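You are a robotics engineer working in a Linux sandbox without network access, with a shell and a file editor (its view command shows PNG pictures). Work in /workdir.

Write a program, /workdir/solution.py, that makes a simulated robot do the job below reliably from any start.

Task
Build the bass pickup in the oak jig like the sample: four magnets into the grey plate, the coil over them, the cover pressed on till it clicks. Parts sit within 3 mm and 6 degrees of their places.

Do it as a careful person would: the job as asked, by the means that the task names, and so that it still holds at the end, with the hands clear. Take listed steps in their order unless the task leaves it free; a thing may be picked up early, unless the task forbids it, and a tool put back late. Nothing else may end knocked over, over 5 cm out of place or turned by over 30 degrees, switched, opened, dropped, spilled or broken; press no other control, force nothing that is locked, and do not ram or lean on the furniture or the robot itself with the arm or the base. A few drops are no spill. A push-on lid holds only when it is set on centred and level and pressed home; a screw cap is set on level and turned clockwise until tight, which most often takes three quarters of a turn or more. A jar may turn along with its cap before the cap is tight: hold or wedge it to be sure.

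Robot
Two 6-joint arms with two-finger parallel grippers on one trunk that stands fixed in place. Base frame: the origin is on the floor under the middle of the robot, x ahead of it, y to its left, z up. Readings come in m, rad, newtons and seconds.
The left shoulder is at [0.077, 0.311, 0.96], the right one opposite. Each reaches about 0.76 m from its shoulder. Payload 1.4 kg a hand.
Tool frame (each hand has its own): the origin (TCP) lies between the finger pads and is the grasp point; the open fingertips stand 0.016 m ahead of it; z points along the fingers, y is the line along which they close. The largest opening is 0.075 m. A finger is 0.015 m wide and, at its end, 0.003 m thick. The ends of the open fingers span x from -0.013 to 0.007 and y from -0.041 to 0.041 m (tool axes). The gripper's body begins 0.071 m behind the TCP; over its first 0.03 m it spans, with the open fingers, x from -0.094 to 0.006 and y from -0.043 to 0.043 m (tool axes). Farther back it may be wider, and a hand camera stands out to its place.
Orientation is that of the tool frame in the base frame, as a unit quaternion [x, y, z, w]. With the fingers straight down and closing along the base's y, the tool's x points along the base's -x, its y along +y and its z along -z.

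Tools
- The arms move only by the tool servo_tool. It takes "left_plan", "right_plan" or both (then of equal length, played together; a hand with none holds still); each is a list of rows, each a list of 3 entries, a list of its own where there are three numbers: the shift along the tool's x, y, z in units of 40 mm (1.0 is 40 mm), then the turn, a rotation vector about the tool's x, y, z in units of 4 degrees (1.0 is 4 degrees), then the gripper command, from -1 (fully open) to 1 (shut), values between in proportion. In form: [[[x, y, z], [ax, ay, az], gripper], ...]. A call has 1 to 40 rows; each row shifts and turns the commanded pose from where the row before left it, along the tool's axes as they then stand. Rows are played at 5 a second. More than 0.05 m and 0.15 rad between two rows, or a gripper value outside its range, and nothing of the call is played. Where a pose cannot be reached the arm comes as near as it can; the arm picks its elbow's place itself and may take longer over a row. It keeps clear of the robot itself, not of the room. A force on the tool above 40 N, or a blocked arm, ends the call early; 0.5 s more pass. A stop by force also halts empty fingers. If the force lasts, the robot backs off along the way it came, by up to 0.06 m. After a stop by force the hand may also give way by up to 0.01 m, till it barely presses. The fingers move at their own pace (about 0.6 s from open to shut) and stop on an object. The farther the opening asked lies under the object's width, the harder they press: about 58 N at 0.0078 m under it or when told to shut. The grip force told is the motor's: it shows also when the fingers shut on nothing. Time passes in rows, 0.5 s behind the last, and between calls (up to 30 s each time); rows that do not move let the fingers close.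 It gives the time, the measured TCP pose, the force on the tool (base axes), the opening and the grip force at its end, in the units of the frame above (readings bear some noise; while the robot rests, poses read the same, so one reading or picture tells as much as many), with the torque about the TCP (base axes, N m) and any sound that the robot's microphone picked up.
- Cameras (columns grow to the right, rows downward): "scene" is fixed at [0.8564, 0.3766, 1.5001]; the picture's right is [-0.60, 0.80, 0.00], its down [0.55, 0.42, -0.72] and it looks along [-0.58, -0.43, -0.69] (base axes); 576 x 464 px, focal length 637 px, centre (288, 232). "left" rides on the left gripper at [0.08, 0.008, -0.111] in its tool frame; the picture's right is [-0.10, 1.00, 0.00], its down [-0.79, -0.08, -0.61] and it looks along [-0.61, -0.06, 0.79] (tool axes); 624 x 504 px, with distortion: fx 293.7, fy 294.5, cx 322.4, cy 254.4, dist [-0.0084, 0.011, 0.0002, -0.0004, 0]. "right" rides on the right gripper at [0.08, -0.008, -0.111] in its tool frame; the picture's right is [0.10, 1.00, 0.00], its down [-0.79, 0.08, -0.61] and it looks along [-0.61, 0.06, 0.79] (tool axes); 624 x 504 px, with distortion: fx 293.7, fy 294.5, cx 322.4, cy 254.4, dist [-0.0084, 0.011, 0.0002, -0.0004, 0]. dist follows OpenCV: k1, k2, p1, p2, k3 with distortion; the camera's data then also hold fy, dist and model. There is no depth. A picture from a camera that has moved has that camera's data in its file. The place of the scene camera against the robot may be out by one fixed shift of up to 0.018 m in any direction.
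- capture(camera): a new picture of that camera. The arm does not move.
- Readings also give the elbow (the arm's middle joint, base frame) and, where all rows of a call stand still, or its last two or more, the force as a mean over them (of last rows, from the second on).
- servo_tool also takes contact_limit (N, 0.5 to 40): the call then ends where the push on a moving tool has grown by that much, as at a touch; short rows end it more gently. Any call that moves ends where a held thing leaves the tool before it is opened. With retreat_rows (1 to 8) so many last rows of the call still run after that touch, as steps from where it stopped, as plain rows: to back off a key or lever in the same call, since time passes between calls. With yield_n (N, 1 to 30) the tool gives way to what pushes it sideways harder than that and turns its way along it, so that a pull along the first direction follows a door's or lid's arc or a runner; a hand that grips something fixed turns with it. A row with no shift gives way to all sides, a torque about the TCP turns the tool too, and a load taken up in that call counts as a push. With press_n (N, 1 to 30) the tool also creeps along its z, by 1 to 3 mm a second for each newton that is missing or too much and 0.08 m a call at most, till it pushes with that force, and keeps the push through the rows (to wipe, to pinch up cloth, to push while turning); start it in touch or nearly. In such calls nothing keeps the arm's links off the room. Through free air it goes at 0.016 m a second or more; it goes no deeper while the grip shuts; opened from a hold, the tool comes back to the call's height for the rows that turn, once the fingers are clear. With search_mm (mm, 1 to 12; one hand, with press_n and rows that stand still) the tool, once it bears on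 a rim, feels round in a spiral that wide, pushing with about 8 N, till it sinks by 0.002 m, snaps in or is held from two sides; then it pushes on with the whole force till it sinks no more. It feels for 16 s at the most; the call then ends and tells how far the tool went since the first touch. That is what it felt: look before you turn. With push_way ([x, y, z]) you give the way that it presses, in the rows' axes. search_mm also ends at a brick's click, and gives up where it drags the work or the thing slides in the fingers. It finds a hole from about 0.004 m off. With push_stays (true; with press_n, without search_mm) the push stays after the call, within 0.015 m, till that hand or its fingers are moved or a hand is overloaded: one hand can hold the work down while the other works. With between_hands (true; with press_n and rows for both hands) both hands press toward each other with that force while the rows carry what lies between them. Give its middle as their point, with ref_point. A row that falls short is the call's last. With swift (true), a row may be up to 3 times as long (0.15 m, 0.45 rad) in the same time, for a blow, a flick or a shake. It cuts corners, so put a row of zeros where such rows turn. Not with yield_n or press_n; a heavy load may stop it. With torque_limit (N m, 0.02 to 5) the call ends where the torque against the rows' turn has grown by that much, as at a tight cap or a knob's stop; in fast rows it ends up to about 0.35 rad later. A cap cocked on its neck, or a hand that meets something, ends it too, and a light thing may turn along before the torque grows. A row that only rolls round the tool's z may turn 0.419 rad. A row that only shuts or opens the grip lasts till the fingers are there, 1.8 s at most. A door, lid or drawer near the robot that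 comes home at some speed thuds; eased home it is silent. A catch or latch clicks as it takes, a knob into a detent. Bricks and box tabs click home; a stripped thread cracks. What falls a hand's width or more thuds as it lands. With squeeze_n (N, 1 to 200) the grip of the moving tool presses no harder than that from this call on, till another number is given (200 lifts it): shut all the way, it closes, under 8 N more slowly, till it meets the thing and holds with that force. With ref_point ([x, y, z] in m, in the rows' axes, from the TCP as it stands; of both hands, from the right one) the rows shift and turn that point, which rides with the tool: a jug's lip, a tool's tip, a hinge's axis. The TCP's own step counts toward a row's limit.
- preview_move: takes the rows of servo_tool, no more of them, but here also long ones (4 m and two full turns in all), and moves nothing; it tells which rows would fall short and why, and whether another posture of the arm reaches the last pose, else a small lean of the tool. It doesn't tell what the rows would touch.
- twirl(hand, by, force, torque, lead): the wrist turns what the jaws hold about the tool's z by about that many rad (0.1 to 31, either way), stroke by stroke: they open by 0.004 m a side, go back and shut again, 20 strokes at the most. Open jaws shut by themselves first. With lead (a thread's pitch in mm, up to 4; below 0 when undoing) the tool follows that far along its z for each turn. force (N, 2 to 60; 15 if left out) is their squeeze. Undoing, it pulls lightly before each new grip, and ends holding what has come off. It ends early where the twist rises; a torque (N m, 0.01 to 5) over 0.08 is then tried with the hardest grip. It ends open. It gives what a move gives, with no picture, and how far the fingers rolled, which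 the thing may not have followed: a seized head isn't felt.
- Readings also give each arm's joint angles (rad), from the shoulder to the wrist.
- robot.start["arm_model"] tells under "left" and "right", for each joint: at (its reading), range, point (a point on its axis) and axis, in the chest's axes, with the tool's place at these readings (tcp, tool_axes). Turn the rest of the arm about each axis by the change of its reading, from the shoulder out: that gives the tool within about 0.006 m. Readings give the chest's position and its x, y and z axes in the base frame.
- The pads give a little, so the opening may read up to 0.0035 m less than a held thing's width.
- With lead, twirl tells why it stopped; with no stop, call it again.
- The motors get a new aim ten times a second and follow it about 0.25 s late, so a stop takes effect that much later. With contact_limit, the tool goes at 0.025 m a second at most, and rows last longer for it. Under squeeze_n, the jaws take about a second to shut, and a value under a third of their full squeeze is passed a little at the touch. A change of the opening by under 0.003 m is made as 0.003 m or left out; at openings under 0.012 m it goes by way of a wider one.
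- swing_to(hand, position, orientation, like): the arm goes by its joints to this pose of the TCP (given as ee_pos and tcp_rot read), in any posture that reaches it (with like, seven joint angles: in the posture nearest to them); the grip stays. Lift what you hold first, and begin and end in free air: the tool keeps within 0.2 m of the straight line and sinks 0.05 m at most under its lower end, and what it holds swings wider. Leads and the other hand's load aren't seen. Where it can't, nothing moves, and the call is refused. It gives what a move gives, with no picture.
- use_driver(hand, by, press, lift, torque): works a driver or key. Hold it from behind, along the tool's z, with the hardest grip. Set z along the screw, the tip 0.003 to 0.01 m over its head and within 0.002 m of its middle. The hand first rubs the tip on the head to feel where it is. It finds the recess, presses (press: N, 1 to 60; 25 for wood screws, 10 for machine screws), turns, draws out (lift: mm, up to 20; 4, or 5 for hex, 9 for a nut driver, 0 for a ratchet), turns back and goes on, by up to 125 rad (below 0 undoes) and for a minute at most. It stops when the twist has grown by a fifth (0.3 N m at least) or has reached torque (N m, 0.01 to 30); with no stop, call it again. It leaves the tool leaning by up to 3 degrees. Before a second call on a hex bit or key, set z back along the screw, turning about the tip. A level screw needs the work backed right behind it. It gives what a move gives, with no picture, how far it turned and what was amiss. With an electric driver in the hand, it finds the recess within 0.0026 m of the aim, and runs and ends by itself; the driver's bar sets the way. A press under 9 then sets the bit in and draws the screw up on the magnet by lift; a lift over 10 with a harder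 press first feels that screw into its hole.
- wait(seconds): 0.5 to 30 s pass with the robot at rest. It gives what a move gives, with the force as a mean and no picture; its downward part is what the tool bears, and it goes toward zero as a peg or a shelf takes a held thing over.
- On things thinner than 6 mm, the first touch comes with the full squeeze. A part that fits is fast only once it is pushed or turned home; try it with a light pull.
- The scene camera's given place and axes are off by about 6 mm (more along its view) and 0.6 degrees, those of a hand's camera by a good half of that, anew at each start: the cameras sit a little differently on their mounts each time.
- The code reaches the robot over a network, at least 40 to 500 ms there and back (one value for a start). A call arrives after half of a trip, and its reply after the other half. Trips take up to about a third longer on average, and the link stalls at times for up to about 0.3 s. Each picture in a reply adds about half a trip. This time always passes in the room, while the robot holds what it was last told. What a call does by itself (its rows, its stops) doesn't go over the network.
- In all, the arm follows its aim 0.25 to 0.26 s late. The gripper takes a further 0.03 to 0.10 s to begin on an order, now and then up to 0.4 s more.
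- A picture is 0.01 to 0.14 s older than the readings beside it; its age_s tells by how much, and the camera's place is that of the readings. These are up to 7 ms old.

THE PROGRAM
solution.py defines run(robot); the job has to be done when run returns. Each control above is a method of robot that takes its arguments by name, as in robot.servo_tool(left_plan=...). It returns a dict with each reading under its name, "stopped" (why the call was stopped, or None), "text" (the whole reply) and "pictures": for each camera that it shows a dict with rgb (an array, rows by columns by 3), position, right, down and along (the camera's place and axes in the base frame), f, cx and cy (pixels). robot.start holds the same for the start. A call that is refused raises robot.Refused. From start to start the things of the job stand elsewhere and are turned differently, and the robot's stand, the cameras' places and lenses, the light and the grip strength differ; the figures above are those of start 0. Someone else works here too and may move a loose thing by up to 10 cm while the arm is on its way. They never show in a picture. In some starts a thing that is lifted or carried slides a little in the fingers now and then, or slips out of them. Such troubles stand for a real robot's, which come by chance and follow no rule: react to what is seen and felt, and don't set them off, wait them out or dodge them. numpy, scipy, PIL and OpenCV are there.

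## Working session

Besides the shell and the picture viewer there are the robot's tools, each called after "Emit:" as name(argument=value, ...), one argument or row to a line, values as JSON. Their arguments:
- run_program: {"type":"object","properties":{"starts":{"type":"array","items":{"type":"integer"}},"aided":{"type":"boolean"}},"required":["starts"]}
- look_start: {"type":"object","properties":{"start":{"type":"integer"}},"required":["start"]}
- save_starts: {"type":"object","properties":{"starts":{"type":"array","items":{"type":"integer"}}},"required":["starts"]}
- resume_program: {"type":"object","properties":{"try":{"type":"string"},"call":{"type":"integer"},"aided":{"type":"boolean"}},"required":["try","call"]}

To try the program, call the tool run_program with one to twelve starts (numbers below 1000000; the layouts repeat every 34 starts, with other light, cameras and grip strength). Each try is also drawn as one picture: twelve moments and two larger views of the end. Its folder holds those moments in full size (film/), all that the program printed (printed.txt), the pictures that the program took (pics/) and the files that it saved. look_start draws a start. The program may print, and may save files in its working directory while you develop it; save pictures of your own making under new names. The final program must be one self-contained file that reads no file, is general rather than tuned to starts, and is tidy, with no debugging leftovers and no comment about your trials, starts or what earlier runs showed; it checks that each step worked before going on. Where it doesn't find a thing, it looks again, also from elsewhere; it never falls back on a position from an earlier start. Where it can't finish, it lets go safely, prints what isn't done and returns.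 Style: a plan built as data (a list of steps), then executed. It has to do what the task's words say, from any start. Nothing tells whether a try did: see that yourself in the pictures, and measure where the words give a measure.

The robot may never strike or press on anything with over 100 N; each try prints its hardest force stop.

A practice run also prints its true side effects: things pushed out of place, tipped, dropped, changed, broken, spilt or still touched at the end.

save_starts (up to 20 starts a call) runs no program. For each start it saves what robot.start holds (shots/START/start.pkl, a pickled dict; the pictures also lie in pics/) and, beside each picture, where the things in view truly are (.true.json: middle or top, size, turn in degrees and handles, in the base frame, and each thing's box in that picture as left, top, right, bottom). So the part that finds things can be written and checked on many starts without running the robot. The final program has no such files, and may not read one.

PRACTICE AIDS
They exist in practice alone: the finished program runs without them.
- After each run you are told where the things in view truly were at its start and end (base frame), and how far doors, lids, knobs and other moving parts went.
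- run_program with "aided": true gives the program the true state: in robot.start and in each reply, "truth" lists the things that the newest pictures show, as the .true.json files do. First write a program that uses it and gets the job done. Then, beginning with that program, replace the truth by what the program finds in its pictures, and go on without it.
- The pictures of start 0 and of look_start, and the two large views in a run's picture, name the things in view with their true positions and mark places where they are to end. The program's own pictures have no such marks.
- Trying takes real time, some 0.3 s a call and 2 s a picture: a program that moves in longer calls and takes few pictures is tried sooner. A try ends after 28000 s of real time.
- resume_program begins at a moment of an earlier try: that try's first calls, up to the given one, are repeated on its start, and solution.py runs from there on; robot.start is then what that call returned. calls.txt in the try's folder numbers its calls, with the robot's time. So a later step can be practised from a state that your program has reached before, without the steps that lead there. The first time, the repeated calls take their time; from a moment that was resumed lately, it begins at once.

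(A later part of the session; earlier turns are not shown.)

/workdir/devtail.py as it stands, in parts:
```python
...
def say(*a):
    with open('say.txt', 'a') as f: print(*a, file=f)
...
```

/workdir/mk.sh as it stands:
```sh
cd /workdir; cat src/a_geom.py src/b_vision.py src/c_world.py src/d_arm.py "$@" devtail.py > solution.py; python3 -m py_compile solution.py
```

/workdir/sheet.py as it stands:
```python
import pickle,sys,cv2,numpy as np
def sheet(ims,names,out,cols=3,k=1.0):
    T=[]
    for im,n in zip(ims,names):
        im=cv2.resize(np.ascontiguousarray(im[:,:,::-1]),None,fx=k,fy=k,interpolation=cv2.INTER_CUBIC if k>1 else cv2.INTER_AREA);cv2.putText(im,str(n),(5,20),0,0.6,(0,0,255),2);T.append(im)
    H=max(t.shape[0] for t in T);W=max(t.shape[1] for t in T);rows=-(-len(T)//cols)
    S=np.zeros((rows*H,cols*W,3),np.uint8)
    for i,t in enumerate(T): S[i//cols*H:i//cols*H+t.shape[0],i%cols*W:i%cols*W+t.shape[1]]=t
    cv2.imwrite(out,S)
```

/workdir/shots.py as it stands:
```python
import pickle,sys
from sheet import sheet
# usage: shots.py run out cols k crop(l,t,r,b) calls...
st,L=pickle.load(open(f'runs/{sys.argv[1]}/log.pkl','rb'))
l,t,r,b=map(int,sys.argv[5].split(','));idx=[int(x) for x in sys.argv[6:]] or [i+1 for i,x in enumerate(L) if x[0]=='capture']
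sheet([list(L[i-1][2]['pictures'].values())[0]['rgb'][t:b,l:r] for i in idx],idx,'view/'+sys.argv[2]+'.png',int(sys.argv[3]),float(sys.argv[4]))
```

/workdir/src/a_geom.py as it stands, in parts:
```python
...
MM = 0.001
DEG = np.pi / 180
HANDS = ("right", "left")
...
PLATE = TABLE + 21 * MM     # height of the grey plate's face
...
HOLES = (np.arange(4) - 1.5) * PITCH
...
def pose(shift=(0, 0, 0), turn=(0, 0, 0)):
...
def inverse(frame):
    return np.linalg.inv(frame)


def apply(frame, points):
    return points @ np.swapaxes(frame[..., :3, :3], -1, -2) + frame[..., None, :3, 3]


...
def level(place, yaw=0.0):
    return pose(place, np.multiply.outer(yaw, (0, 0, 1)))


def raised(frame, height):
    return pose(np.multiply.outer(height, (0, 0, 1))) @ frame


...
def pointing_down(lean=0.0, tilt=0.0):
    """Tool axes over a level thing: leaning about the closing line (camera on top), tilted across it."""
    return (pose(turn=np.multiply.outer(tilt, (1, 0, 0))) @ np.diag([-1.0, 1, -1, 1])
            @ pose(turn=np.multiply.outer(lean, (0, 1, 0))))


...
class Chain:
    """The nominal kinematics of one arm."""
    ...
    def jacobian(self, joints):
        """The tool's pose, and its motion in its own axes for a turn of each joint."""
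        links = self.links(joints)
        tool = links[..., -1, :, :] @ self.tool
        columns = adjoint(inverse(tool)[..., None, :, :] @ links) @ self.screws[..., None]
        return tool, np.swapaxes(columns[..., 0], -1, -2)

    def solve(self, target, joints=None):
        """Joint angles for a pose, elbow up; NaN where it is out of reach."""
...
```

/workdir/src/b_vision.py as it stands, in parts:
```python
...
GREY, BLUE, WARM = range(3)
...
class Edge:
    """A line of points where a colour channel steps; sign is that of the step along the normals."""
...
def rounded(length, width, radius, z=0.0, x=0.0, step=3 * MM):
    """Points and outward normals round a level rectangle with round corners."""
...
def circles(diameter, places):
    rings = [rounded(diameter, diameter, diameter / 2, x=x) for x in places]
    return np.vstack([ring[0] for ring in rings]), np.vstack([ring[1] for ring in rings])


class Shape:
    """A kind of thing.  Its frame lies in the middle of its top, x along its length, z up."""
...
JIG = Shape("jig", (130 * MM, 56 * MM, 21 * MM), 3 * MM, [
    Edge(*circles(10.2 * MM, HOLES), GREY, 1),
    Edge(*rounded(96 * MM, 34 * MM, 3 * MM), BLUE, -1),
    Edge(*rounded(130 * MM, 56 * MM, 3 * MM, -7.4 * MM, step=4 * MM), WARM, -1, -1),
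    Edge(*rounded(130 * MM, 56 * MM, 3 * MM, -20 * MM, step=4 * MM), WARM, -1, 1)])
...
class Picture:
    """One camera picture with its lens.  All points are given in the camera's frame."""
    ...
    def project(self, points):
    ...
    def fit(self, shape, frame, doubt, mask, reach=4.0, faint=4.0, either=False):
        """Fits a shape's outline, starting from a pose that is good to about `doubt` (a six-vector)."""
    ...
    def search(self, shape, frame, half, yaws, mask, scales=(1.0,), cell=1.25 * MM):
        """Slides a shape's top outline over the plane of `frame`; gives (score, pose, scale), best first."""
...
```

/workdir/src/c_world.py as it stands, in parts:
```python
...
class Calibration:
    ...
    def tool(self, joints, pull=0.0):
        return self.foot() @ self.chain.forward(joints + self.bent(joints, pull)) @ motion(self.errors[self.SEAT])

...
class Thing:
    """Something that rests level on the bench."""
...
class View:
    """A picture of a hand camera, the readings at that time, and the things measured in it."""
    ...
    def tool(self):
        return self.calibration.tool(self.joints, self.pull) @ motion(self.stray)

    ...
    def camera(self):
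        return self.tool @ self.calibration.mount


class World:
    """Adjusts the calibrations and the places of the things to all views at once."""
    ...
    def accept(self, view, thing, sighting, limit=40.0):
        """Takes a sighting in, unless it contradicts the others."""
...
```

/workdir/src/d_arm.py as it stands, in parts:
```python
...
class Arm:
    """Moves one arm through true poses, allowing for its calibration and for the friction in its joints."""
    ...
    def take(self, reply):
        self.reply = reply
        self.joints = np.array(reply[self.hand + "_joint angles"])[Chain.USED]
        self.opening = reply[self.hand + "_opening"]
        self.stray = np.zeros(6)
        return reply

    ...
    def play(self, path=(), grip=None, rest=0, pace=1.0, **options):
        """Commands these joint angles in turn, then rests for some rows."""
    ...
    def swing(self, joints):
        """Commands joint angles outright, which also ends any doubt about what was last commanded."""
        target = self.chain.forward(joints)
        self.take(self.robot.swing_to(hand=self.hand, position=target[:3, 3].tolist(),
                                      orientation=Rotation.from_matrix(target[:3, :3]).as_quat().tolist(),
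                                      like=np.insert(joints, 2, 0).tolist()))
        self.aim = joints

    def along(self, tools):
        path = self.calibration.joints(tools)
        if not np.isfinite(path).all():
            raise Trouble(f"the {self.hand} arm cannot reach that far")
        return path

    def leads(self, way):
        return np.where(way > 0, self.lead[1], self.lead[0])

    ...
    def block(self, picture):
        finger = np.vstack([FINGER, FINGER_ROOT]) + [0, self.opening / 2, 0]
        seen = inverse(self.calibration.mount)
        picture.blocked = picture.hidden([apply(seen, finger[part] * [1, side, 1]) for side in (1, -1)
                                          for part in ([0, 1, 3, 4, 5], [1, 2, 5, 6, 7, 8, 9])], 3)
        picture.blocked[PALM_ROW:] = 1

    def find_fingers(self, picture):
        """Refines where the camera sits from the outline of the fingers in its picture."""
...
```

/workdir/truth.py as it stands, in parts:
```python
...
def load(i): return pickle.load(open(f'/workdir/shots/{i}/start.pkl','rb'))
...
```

```bash
cd /workdir; grep -v '^   magnet' runs/012_start0/say.txt | cut -c1-330 | tail -n +14
```

```text
   #8 t=7.7 servo r 4  [0.5337, -0.0401, 0.8927] F [-3.9, -0.3, -0.4] op 0.0197 0.0 
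   #9 capture right
   jig seen 0.96 found 0.99 True dc 1.0 [-11.23  -1.8   -0.49  -0.11  -0.11  -0.7 ] [1594.17  524.93    7.54]
fingers True
room 0.9820311888663777 [ 0.71  0.39  2.07  0.08  1.51 -0.13]
   #10 t=13.6 servo r 24  [0.3773, -0.0248, 0.8758] F [4.6, 2.8, -0.8] op 0.0227 0.0 
   #11 capture right
   jig seen 0.98 found 0.86 True dc 1.1 [-0.03 -2.43  0.8   2.4   1.38 -0.61] [1595.34  525.89    7.79]
   #12 t=15.0 servo r 2  [0.3803, -0.0251, 0.8761] F [-0.4, -0.1, -0.5] op 0.0227 0.1 
   #13 t=17.3 servo r 8  [0.3736, -0.0271, 0.8426] F [-0.1, 0.6, 3.2] op 0.0227 0.1 
   #14 capture right
   jig seen 0.81 found 0.85 True dc 4.6 [ 3.3   1.97  0.93 -1.76  0.96 -1.11] [1583.58  525.98    6.28]
err [-0.77  3.36  7.24  6.   -2.05  1.68] [[ -5.   -18.   -17.    -6.59 -12.    -8.  ]
 [  6.3   16.72   6.45  15.    13.12   6.82]]
   #15 t=19.2 servo r 4  [0.3742, -0.0251, 0.8276] F [0.9, -0.3, 1.7] op 0.0227 0.0 
   #16 capture right
   jig seen 0.70 found 0.81 True dc 1.4 [-4.02 -0.78  0.67 -0.76  0.    0.27] [1585.72  525.23    7.02]
err [ 2.2   5.4   4.36  3.12 -1.31  0.31]
   #17 t=21.4 servo r 5  [0.374, -0.025, 0.8273] F [0.5, -0.7, 3.1] op 0.0081 58.1 
   #18 capture right
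   #19 t=23.7 servo r 6  [0.3718, -0.0282, 0.8674] F [0.1, -1.1, -2.5] op 0.0081 57.8 
   #20 capture right
   jig seen 0.99 found 0.85 True dc 7.3 [-12.67   2.59  -4.67  -0.77  -1.04   1.69] [1586.53  525.62    7.48]
inhand 1.0 0.875 [ 0.03 -0.16  0.    0.99 -1.34  0.28] [-7.4   0.01  5.92]
room 0.40366047138125916 [0.63 0.89 1.13 0.51 1.62 0.02]
   #21 t=26.4 servo r 8  [0.5238, 0.0349, 0.8954] F [-7.4, -4.1, -1.3] op 0.0081 58.0 
   #22 capture right
   jig seen 0.94 found 0.94 True dc 5.4 [21.82  3.34 -3.01  1.68  1.69  0.25] [1578.61  527.17    7.78]
   #23 t=27.8 servo r 2  [0.5317, 0.0306, 0.8974] F [6.8, 6.4, 1.9] op 0.0081 58.0 
   #24 t=30.1 servo r 8  [0.5269, 0.0308, 0.8514] F [3.8, 1.0, 2.4] op 0.0081 58.2 
   #25 capture right
   jig seen 0.87 found 0.86 True dc 2.5 [-5.14  0.41  4.31  0.65 -0.07  0.06] [1574.47  527.58    6.87]
inhand 1.0 0.9375 [-0.04 -0.15  0.    0.37 -0.01 -0.12] [-7.64  0.01  6.23]
err [  -0.89    7.52 -970.37   -1.73    0.05    1.33] [[ -5.   -18.   -17.    -8.35 -12.    -8.  ]
 [  4.29  15.09   6.02  15.     8.27   7.16]]
   #26 t=31.9 servo r 3  [0.5262, 0.0288, 0.8725] F [-8.3, -4.8, -4.3] op 0.0081 57.8 
   #27 t=34.2 servo r 8  [0.5267, 0.032, 0.8525] F [0.0, 0.4, 1.4] op 0.0081 57.7 
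   #28 capture right
   jig seen 0.89 found 0.82 True dc 15.9 [52.65  6.94 -7.21 -0.57 -0.6   1.08] [1577.72  526.78    6.88]
inhand 1.0 0.875 [ 0.16 -0.02 -0.    0.31  0.04 -0.12] [-7.6   0.05  6.19]
err [   4.15    5.1  -962.86   -0.26    0.93    2.82] [[ -5.   -18.   -17.   -13.59 -12.    -8.  ]
 [  2.9   13.69   8.8   15.     9.35   7.81]]
   #29 t=53.1 servo r 3 {'press_n': 6, 'search_mm': 3, 'push_way': [0.53, -0.0, 0.85]} [0.5284, 0.0333, 0.8432] F [-5.9, -5.9, 9.3] op 0.0081 57.7  the right tool went since the first touch: [-0.0001, 0.0, -0.0003]
['time: 53.1', "right joints allow a turn about the tool's z of: [2.094, -2.094]", 'the right tool went since the first touch: [-0.0001, 0.0, -0.0003]']
   #30 capture right
   jig seen 0.86 found 0.87 True dc 0.7 [ 0.75 -6.54  8.2  -0.48  0.17  0.28] [1580.6   526.      8.47]
inhand 1.0 0.875 [ 0.04  0.07  0.    0.32 -0.02 -0.14] [-7.6  -0.01  6.21]
err [  -3.72  -28.96 -970.34    1.32   -1.99   -5.21]
   #31 t=56.0 servo r 4  [0.5289, 0.0327, 0.8458] F [-0.3, -0.8, 0.3] op 0.0161 0.1 
   #32 capture right
   jig seen 0.83 found 0.86 True dc 0.8 [ 2.53 -3.44  7.92  0.54  0.81 -1.5 ] [1579.96  526.11    8.41]
   #33 t=58.1 servo r 5  [0.525, 0.0292, 0.8561] F [-4.7, -2.8, -2.1] op 0.0161 0.1 
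   #34 t=59.0 swing r 0  [0.5281, 0.0304, 0.8784] F [-4.7, -3.2, -4.2] op 0.0161 0.0 
   #35 capture right
   jig seen 0.98 found 0.87 True dc 6.2 [25.27  1.37  2.14 -0.22  0.31 -1.88] [1579.02  526.63    8.56]
room 1.0619876880361625 [ 0.8   0.59  1.75  0.19  1.57 -0.07]
   #36 t=61.3 servo r 6  [0.4007, 0.0452, 0.874] F [5.0, 3.6, -0.4] op 0.0221 0.1 
   #37 capture right
   jig seen 1.00 found 0.86 True dc 5.9 [-0.83  0.51  3.74 -0.9  -0.22 -1.07] [1577.93  526.22    8.04]
   #38 t=62.8 servo r 2  [0.4033, 0.0467, 0.8754] F [3.1, 3.5, -1.3] op 0.0221 0.0 
   #39 t=65.1 servo r 8  [0.4015, 0.0475, 0.8494] F [-0.1, -0.5, 3.4] op 0.0221 0.0 
   #40 capture right
   jig seen 0.94 found 0.81 True dc 5.3 [-0.84  2.47  2.18  1.04  0.53 -0.18] [1577.31  526.69    8.25]
err [ 6.88 -2.17  3.41 -1.02 -2.44 -0.12] [[ -5.   -18.   -17.   -14.98 -12.    -8.  ]
 [  3.18  12.86  11.78  15.     6.28   8.51]]
   #41 t=66.9 servo r 4  [0.4, 0.047, 0.8295] F [0.7, -0.1, 2.3] op 0.0221 0.1 
   #42 capture right
   jig seen 0.93 found 0.80 True dc 0.7 [-2.86  4.71  0.26  0.07 -0.2   0.08] [1578.13  526.5     8.49]
err [ 4.87  5.07  3.42  1.09 -1.87  0.61]
   #43 t=69.2 servo r 5  [0.3998, 0.047, 0.8294] F [-0.1, 0.1, 2.7] op 0.0081 58.0 
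   #44 capture right
   #45 t=71.4 servo r 6  [0.4004, 0.0437, 0.8694] F [1.0, -0.4, -2.4] op 0.0081 57.3 
   #46 capture right
   jig seen 1.00 found 0.84 True dc 5.5 [-0.48  1.82  5.05  0.39  0.66 -0.96] [1579.29  526.33    9.6 ]
inhand 1.0 0.9375 [-0.15 -0.01  0.    1.09 -1.88  0.32] [-5.48  0.04  5.66]
room 0.479239505607416 [ 0.6   0.85  1.2   0.48  1.6  -0.01]
   #47 t=73.7 servo r 6  [0.5282, 0.0131, 0.8963] F [-6.2, -3.6, -1.1] op 0.0081 57.9 
   #48 capture right
   jig seen 0.96 found 0.88 True dc 30.0 [6.83 1.27 4.79 2.33 0.95 0.46] [1574.22  527.05    8.04]
   #49 t=75.2 servo r 2  [0.5328, 0.0123, 0.8959] F [-1.3, 0.3, 0.9] op 0.0081 57.9 
   #50 t=77.5 servo r 8  [0.5288, 0.0127, 0.8551] F [0.6, 0.3, 2.3] op 0.0081 58.1 
   #51 capture right
   jig seen 0.90 found 0.84 True dc 6.4 [-6.3   2.54  3.92  0.41  0.82 -0.67] [1577.39  525.81    9.73]
inhand 1.0 0.5625 [ 0.06 -0.04  0.    0.38  0.05 -0.06] [-5.76  0.1   5.91]
err [   6.85   -4.14 -970.77   -0.51    0.25    4.86] [[ -5.   -18.   -17.   -16.48 -12.    -8.  ]
 [  2.72  15.81  10.75  15.     8.44   4.4 ]]
   #52 t=79.2 servo r 3  [0.5293, 0.0095, 0.8722] F [-0.1, 0.6, -2.6] op 0.0081 57.9 
   #53 t=81.5 servo r 8  [0.5295, 0.0124, 0.8542] F [-0.6, 0.5, 1.4] op 0.0081 58.6 
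   #54 capture right
   jig seen 0.90 found 0.74 True dc 9.3 [19.94  0.48  2.25 -1.1  -0.61 -0.11] [1581.14  524.9    11.53]
inhand 1.0 0.75 [ 0.14 -0.16 -0.    0.39  0.13 -0.04] [-5.78  0.18  5.89]
err [   1.07   -1.8  -972.51   -1.25   -0.77    3.83] [[ -5.   -18.   -17.   -16.61 -12.    -8.  ]
 [  3.2   16.68  10.41  15.     7.33   2.62]]
   #55 t=99.8 servo r 3 {'press_n': 6, 'search_mm': 3, 'push_way': [0.54, 0.0, 0.84]} [0.5323, 0.0108, 0.8428] F [0.6, 3.3, 10.0] op 0.0081 58.1  the right tool went since the first touch: [0.0001, 0.0003, -0.0047]
['time: 99.8', "right joints allow a turn about the tool's z of: [2.094, -2.094]", 'the right tool went since the first touch: [0.0001, 0.0003, -0.0047]']
   #56 capture right
   jig seen 0.82 found 0.57 False dc 0.0 [11.2  -4.86 10.15  1.01  2.58  2.29] [1580.38  525.15   11.28]
inhand 1.0 0.9375 [ 0.03  0.28 -0.    0.58  0.09 -0.01] [-5.96  0.14  5.98]
err [   7.37  -60.96 -934.65    1.29   -1.7    -4.55]
   #57 t=101.8 servo r 4  [0.5329, 0.0118, 0.8428] F [-0.9, 2.5, 8.9] op 0.0159 0.0 
   #58 capture right
   jig seen 0.77 found 0.56 False dc 0.0 [ 2.01 -6.42 11.47 -0.17  2.23  1.09] [1581.79  524.67   11.96]
   #59 t=104.1 servo r 6  [0.5273, 0.0005, 0.8558] F [3.8, 3.6, 0.4] op 0.0161 0.0 
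   #60 t=105.0 swing r 0  [0.53, 0.0094, 0.8795] F [2.0, 1.3, -3.0] op 0.0161 0.2 
   #61 capture right
   jig seen 1.00 found 0.81 True dc 25.9 [22.36  9.98 -4.06  1.51  1.78 -0.59] [1578.81  524.75   10.17]
room -1.0 [nan nan nan nan nan nan]
Traceback (most recent call last):
  File "solution.py", line 723, in run
    try: _run(tap)
         ~~~~^^^^^
  File "solution.py", line 677, in run
    a.play([a.along(raised(tgt(),.05))],grip=.022,rest=2);look()
            ~~~~~~~^^^^^^^^^^^^^^^^^^^
  File "solution.py", line 580, in along
    raise Trouble(f"the {self.hand} arm cannot reach that far")
<run_path>.Trouble: the right arm cannot reach that far
```

```bash
cd /workdir; python3 shots.py 012_start0 a 4 2 215,130,415,290 16 18 20 25 28 30 32 35 54 56 58 61
```

```text
(no output)
```

View /workdir/view/a.png

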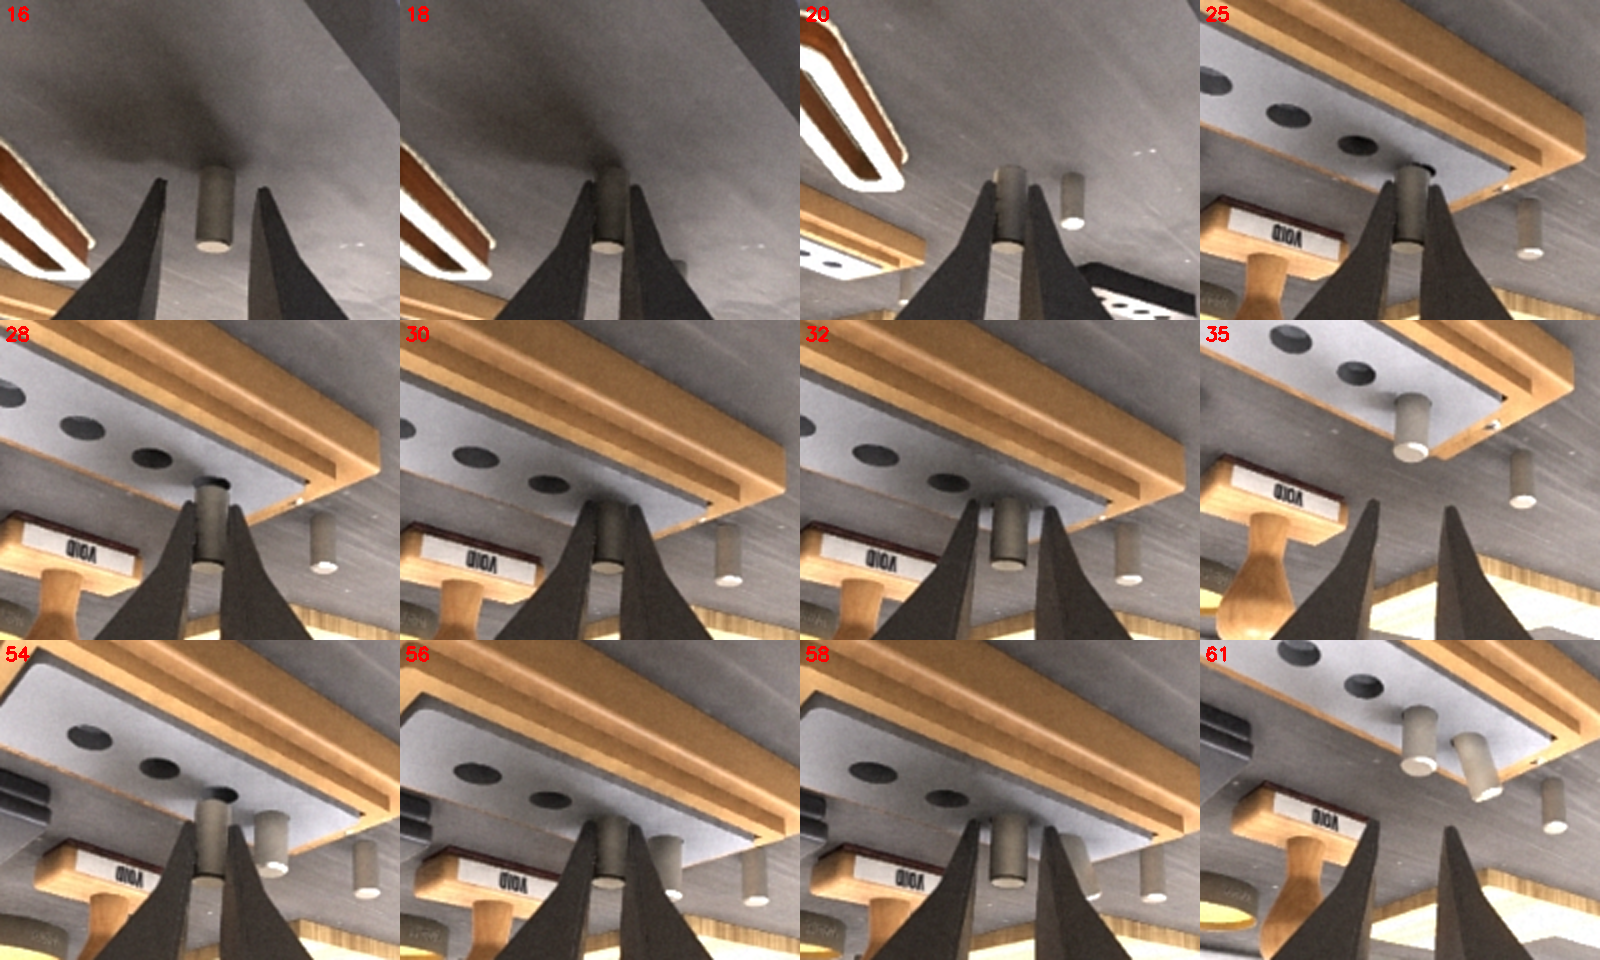

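```bash
cd /workdir; cat > t5.py <<'EOF'
exec(''.join(open('src/'+f).read() for f in ('a_geom.py','b_vision.py','c_world.py','d_arm.py')))
import pickle
from sheet import sheet
np.set_printoptions(precision=2,suppress=True,linewidth=220)
st,L=pickle.load(open('runs/012_start0/log.pkl','rb'))
class R: pass
r=R();r.start=st;a=Arm(r,'right');a.find_fingers(Picture(st['pictures']['right']))
# stiffness: track command through rows
cmd=None;D=[]
for name,kw,rep in L:
    if name=='swing_to' and kw['hand']=='right': cmd=pose(kw['position'],Rotation.from_quat(kw['orientation']).as_rotvec())
    elif name=='servo_tool':
        if 'press_n' in kw: cmd=None
        if cmd is not None:
            for s,t,g in kw['right_plan']: cmd=cmd@pose(np.array(s)*.04,np.array(t)*4*DEG)
    else: continue
    if cmd is None or 'right_force' not in rep: continue
    q=np.array(rep['right_joint angles'])[Chain.USED];cq=a.chain.solve(cmd,q);T,Jc=a.chain.jacobian(q)
    w=np.r_[T[:3,:3].T@rep['right_ft_torque'],T[:3,:3].T@rep['right_force']];D.append(np.r_[q-cq,Jc.T@w])
D=np.array(D)
for j in range(6): p=np.polyfit(D[:,j],D[:,6+j],1);print(j,p,np.corrcoef(D[:,j],D[:,6+j])[0,1].round(2),D[:,j].std())
J2=Shape("jig", (130 * MM, 56 * MM, 21 * MM), 3 * MM, [Edge(*circles(10.2 * MM, HOLES), GREY, 1),Edge(*rounded(96 * MM, 34 * MM, 3 * MM), BLUE, -1),
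    Edge(*rounded(130 * MM, 56 * MM, 3 * MM, -7 * MM, step=4 * MM), WARM, -1, -1)])
ims=[];W=World();jig=None
for i,(name,kw,rep) in enumerate(L):
    if name!='capture': a.take(rep);a.aim=a.joints;continue
    if i+1 not in(3,5,7,9,22,25,35): continue
    pic=Picture(rep['pictures']['right']);a.block(pic);v=View(pic,a.calibration,a.joints,a.pull)
    guess=jig.pose if jig else level((.535,0,PLATE),np.pi/2)
    sc,p,k=pic.search(JIG,inverse(v.camera)@guess,(.015,.015),np.radians([-3,0,3]),pic.blocked,(.92,.96,1,1.04))[0];p=p.copy();p[:3,3]/=k
    s=pic.fit(J2,p,np.array([.05]*3+[.005]*3),pic.blocked,4);jig=jig or Thing(JIG,v.camera@s.pose);W.accept(v,jig,s)
    if i+1 in (9,22,25,35):
        K=5;P=np.vstack([J2.points,rounded(.107,.045,.001,-.002)[0],rounded(.130,.056,.001,-.007)[0],rounded(.130,.056,.001,-.021)[0]]);uv=pic.project(apply(s.pose,P));c=(uv.mean(0)-[60,85]).astype(int).clip(0)
        im=cv2.resize(pic.rgb[c[1]:c[1]+150,c[0]:c[0]+190],None,fx=K,fy=K,interpolation=cv2.INTER_CUBIC)
        for u in (uv-c+.5)*K: cv2.circle(im,(int(u[0]),int(u[1])),1,(0,0,255),-1)
        ims.append(im)
sheet(ims,['']*4,'view/a.png',2)
EOF
python3 t5.py
```

```text
0 [44.42  0.16] 0.39 0.0037701933630521186
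1 [42.81  0.15] 0.59 0.01684155641357125
2 [98.26  0.07] 0.76 0.011851388626781574
3 [-52.37   0.45] -0.52 0.01054111405216488
4 [ 3.98 -0.01] 0.2 0.006166853263229655
5 [11.46 -0.04] 0.45 0.0053981152061349505
```

View /workdir/view/a.png

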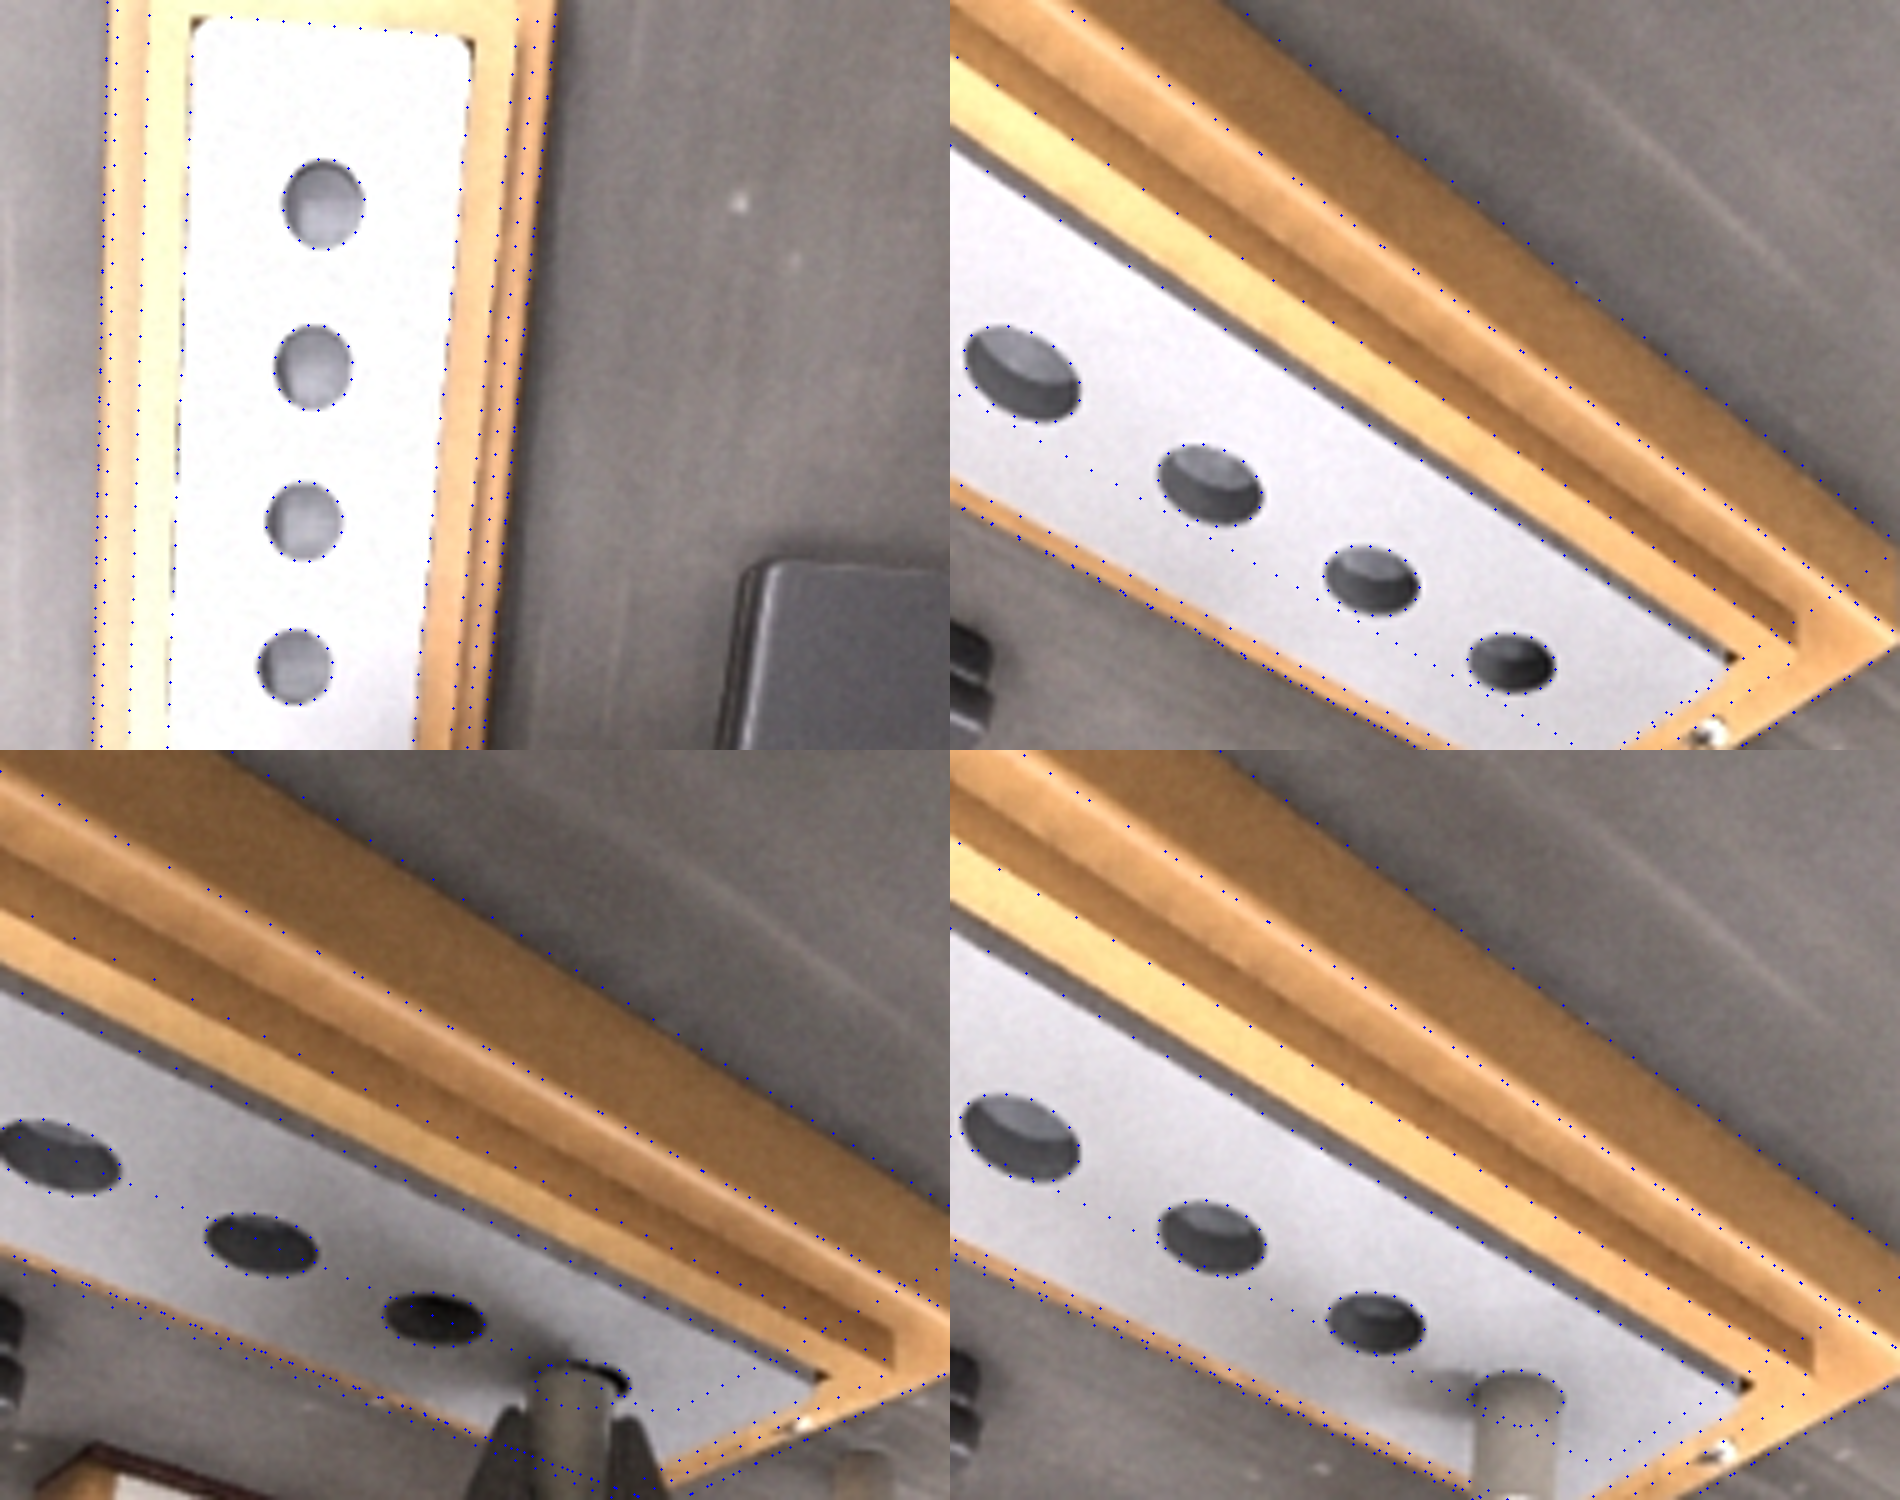

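```bash
cd /workdir; cat > x2.py <<'EOF'

def run(robot):
    A={h:Arm(robot,h) for h in HANDS}
    l,a=A['left'],A['right']
    l.swing(l.chain.solve(level((.22,.47,1.0))@pointing_down()))
    a.lead=np.array([[-4,-20,-18,-13,-9,-6],[4,15,10,13,9,6]])*1e-3
    for yaw,lean,p in((-90,25,(.5,-.06,.88)),(35,-33,(.535,0,.88))):
        T=level(p,yaw*DEG)@pointing_down(lean*DEG);a.swing(a.along(raised(T,.02)));q0=a.along(T);say('Q',q0)
        for n,h,dith in((3,.02,0),(6,.02,0),(16,.02,0),(2,.01,0),(8,.01,0),(6,.02,1)):
            E=[];E2=[]
            for rep in range(6):
                path=a.along(raised(T,np.linspace(h,0,n+1)));way=np.where(path[-1]>=path[0],1,-1);slack=np.clip(0.012-np.abs(path[-1]-path[0]),0.003,0.006)
                a.play([path[0]+a.leads(-way)-way*slack],rest=1)
                P=list(path+a.leads(way))
                if dith: P+=[P[-1]-way*a.FRICTION*1.2,P[-1]]*3
                a.play(P,rest=2);E.append(np.r_[a.joints-q0,(a.tool-T)[:3,3]]*1000)
                a.play(rest=8);E2.append(np.r_[a.joints-q0,(a.tool-T)[:3,3]]*1000)
            E=np.array(E)[1:];E2=np.array(E2)[1:]
            say('RES',n,h,dith,'mean',E.mean(0).round(1),'std',E.std(0).round(1),'creep',(E2-E).mean(0)[6:].round(1),E2.std(0)[6:].round(1))
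    T=level((.36,-.22,.86),20*DEG)@pointing_down(-20*DEG);a.swing(a.along(T));a.play(grip=0,rest=4)
    for z in np.arange(.83,.70,-.015):
        a.play([a.along(raised(T,z-.86))],rest=3,pace=.5);T_,Jc=a.chain.jacobian(a.joints);r=a.reply
        w=np.r_[T_[:3,:3].T@r['right_ft_torque'],T_[:3,:3].T@r['right_force']];say('RES push',round(z,3),(a.joints-a.aim)*1000,Jc.T@w,r['right_force'],a.tool[:3,3]*1000)
    a.swing(a.joints);say('RES relax',(a.joints-a.aim)*1000,a.reply['right_force'],a.tool[:3,3]*1000)
    a.play([a.along(raised(a.tool,.04))],rest=3,pace=.5);say('RES up',(a.joints-a.aim)*1000,a.tool[:3,3]*1000)
EOF
sh mk.sh x2.py
```

```text
(no output)
```

Emit:
run_program(
  starts=[0],
  aided=true,
)

```text
start 0: the program ran to its end; ended at 489 s after 232 calls; force stops 6, the hardest at 53 N; side effects: none; picture: runs/013_start0/film.png
truly, at the start (base frame, m): copper coil middle [0.442, -0.042, 0.806], turned 60.0 degrees; rod magnet middle [0.544, 0.148, 0.81], turned -148.0 degrees; rod magnet middle [0.378, -0.026, 0.81], turned 38.0 degrees; rod magnet middle [0.403, 0.044, 0.81], turned -91.0 degrees; rod magnet middle [0.557, 0.098, 0.81], turned -76.0 degrees; black pickup cover middle [0.447, 0.182, 0.808], turned -73.0 degrees; mounted sample pickup middle [0.53, -0.15, 0.814], turned -90.0 degrees; grey bobbin plate middle [0.535, 0.0, 0.817], turned -90.0 degrees; ink pad lid middle [0.635, -0.065, 0.814], turned to -0.0 degrees (shut 0.0, open 115.0); black ink pad middle [0.637, -0.065, 0.806], turned -90.0 degrees
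truly, at the end (base frame, m): copper coil middle [0.442, -0.042, 0.806], turned 60.0 degrees; rod magnet middle [0.544, 0.148, 0.81], turned -148.0 degrees; rod magnet middle [0.378, -0.026, 0.81], turned 38.0 degrees; rod magnet middle [0.403, 0.044, 0.81], turned -91.0 degrees; rod magnet middle [0.557, 0.098, 0.81], turned -76.0 degrees; black pickup cover middle [0.447, 0.182, 0.808], turned -73.0 degrees; mounted sample pickup middle [0.53, -0.15, 0.814], turned -90.0 degrees; grey bobbin plate middle [0.535, 0.0, 0.817], turned -90.0 degrees; ink pad lid middle [0.635, -0.065, 0.814], turned to -0.0 degrees (shut 0.0, open 115.0); black ink pad middle [0.637, -0.065, 0.806], turned -90.0 degrees; mahogany offcut middle [0.73, -0.19, 0.822], turned -90.0 degrees; rubber stamp middle [0.65, 0.04, 0.839], turned -90.0 degrees
truly, parts that move: ink pad lid turns from 0 (shut) to 115 (open) degrees: -0 at the start, -0 to -0 on the way, -0 at the end
```

```bash
cd /workdir; grep -E '^(RES|Q)' runs/013_start0/say.txt | cut -c1-250; tail -8 runs/013_start0/say.txt
```

```text
Q [0.29 0.77 1.27 0.95 1.15 1.89]
RES 3 0.02 0 mean [-0.8 -3.9  7.9 -6.4 -5.1  1.2 -1.   1.3  0.8] std [0.  3.4 5.6 5.  1.4 0.8 0.5 0.1 0.7] creep [-0.3 -0.1 -0.5] [0.6 0.1 0.8]
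RES 6 0.02 0 mean [-2.4 -9.9 17.5 -9.8 -5.9 -2.4 -1.9 -0.2  1.1] std [0.8 3.3 3.6 3.6 1.6 1.8 0.6 0.9 0.6] creep [-0.1 -0.2 -0.4] [0.5 1.1 0.5]
RES 16 0.02 0 mean [ -0.4 -14.3  11.5  -2.8  -5.7   1.   -2.    1.3   4.6] std [0.8 1.1 6.8 6.6 1.6 1.2 0.5 0.6 2. ] creep [-0.1 -0.  -0.1] [0.5 0.6 1.9]
RES 2 0.01 0 mean [  2.4 -13.5   4.1   1.2  -6.5   3.2  -1.6   2.9   6.2] std [1.  2.6 6.6 6.2 1.1 2.3 0.7 0.3 1.2] creep [ 0.  -0.2 -0.3] [0.7 0.4 1.3]
RES 8 0.01 0 mean [  3.4 -15.7   4.3   3.2  -6.9   6.6  -2.1   3.4   7.2] std [0.4 2.2 4.4 3.8 1.4 1.8 0.2 0.3 0.7] creep [-0.  -0.  -0.2] [0.2 0.3 0.5]
RES 6 0.02 1 mean [  2.4 -15.5  11.7  -3.2  -8.3   4.   -2.7   3.    5.4] std [1.  2.6 5.6 4.4 2.  1.7 1.  0.4 1.8] creep [-0.1 -0.  -0.1] [1.2 0.5 1.9]
Q [ 0.56  0.84  1.06  0.63  1.54 -0.04]
RES 3 0.02 0 mean [ 1.8 -1.  -2.3  0.6 -4.1  1.7 -1.2  3.   1.9] std [0.4 2.  4.4 3.2 2.8 1.7 0.3 0.5 0.8] creep [-0.3 -0.2 -0.6] [0.2 0.6 1. ]
RES 6 0.02 0 mean [  1.4  -6.   14.7 -12.4  -5.3  -0.1  -2.    2.4  -0. ] std [0.5 3.2 6.2 6.1 1.6 0.5 0.3 0.3 0.3] creep [ 0.  -0.1 -0.3] [0.5 0.3 0.5]
RES 16 0.02 0 mean [ 1.4 -8.4 15.7 -8.4 -5.1  1.3 -2.8  1.9  0.5] std [0.5 2.4 2.4 3.6 1.3 1.3 0.7 0.5 1. ] creep [-0.  -0.1 -0.3] [0.7 0.6 0.9]
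RES 2 0.01 0 mean [  1.6 -15.2  19.5  -8.2  -6.9   0.5  -3.5   2.    2.9] std [0.5 4.4 8.  4.1 2.  1.  0.9 0.4 1. ] creep [-0.1 -0.1 -0.1] [0.9 0.4 0.8]
RES 8 0.01 0 mean [  1.  -17.8  12.3   2.6  -7.7   1.1  -3.8   1.7   5.8] std [0.  1.4 5.5 6.3 0.8 1.  0.3 0.3 1.8] creep [-0.1 -0.1 -0.4] [0.3 0.3 1.9]
RES 6 0.02 1 mean [  1.8 -15.4  23.9 -15.4  -5.3   0.9  -3.    2.1   2.2] std [1.2 2.  4.2 2.3 1.  1.2 0.7 0.7 1.8] creep [ 0.1 -0.2  0. ] [0.6 0.6 1.8]
RES push 0.83 [  4.33 -11.24  -5.73   9.25   2.05   5.78] [ 0.29 -0.54 -0.39  0.02 -0.18  0.08] [-0.5, 0.9, 2.1] [ 360.88 -217.65  834.57]
RES push 0.815 [ 8.33 -8.59 -7.37  9.62  2.05  7.78] [-0.14 -0.75 -0.83 -0.23  0.07 -0.02] [0.9, -0.2, 2.4] [ 360.95 -216.25  819.09]
RES push 0.8 [0. 0. 0. 0. 0. 0.] [ 0.09  0.23  0.24  0.07 -0.08  0.06] [-0.3, 0.3, -0.7] [ 361.77 -216.45  814.44]
RES push 0.785 [  6.33 -80.33 -38.18 104.79   0.05   8.78] [ 0.27 -6.19 -2.67  0.95 -0.2   0.11] [-7.9, -1.2, 25.3] [ 362.26 -216.06  812.6 ]
RES push 0.77 [0. 0. 0. 0. 0. 0.] [-0.12 -1.04 -0.48  0.23  0.04 -0.01] [-1.0, -0.7, 4.6] [ 356.74 -217.88  813.58]
RES push 0.755 [0. 0. 0. 0. 0. 0.] [ 0.46 -0.95 -0.28  0.37 -0.22  0.05] [-1.9, 1.0, 4.6] [ 347.75 -220.38  813.61]
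RES push 0.74 [0. 0. 0. 0. 0. 0.] [ 0.02 -0.65 -0.24  0.21 -0.05  0.01] [-0.9, -0.2, 3.0] [ 337.84 -222.31  813.92]
RES push 0.725 [0. 0. 0. 0. 0. 0.] [ 0.06 -0.39  0.05  0.32 -0.05  0.03] [-1.2, -0.1, 2.3] [ 339.6  -221.67  813.88]
RES push 0.71 [0. 0. 0. 0. 0. 0.] [ 0.05 -1.35 -0.74  0.29  0.04  0.  ] [-1.0, -0.1, 6.0] [ 341.8  -220.74  813.42]
RES relax [ 0. -1. -2.  3. -2.  0.] [2.0, 0.9, 0.3] [ 341.91 -220.28  814.11]
RES up [ -0.    14.36  12.48 -13.29   0.53  -1.  ] [ 339.11 -221.18  847.27]
   #229 t=484.0 servo r 9  [0.3456, -0.2202, 0.8174] F [-1.2, -0.1, 2.3] op 0.0 0.0 stopped in row 4 (right hand): the force on the tool passed its limit at 53 N (the readings are from after the stop); the commanded pose is now the measured one stops so far: 5, the hardest at 53 N stopped in row 4 (right hand): the force on the tool passed its limit at 53 N (the readings are from after the stop); the commanded pose is now the measured one
RES push 0.725 [0. 0. 0. 0. 0. 0.] [ 0.06 -0.39  0.05  0.32 -0.05  0.03] [-1.2, -0.1, 2.3] [ 339.6  -221.67  813.88]
   #230 t=485.6 servo r 10  [0.3487, -0.2188, 0.8176] F [-1.0, -0.1, 6.0] op 0.0 0.2 stopped in row 4 (right hand): the force on the tool passed its limit at 45 N (the readings are from after the stop); the commanded pose is now the measured one stops so far: 6, the hardest at 53 N stopped in row 4 (right hand): the force on the tool passed its limit at 45 N (the readings are from after the stop); the commanded pose is now the measured one
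RES push 0.71 [0. 0. 0. 0. 0. 0.] [ 0.05 -1.35 -0.74  0.29  0.04  0.  ] [-1.0, -0.1, 6.0] [ 341.8  -220.74  813.42]
   #231 t=486.6 swing r 0  [0.3483, -0.2186, 0.8181] F [2.0, 0.9, 0.3] op 0.0 0.0  stops so far: 6, the hardest at 53 N
RES relax [ 0. -1. -2.  3. -2.  0.] [2.0, 0.9, 0.3] [ 341.91 -220.28  814.11]
   #232 t=488.5 servo r 6  [0.3458, -0.2196, 0.8519] F [0.7, 0.2, -2.9] op 0.0 0.0  stops so far: 6, the hardest at 53 N
RES up [ -0.    14.36  12.48 -13.29   0.53  -1.  ] [ 339.11 -221.18  847.27]
```

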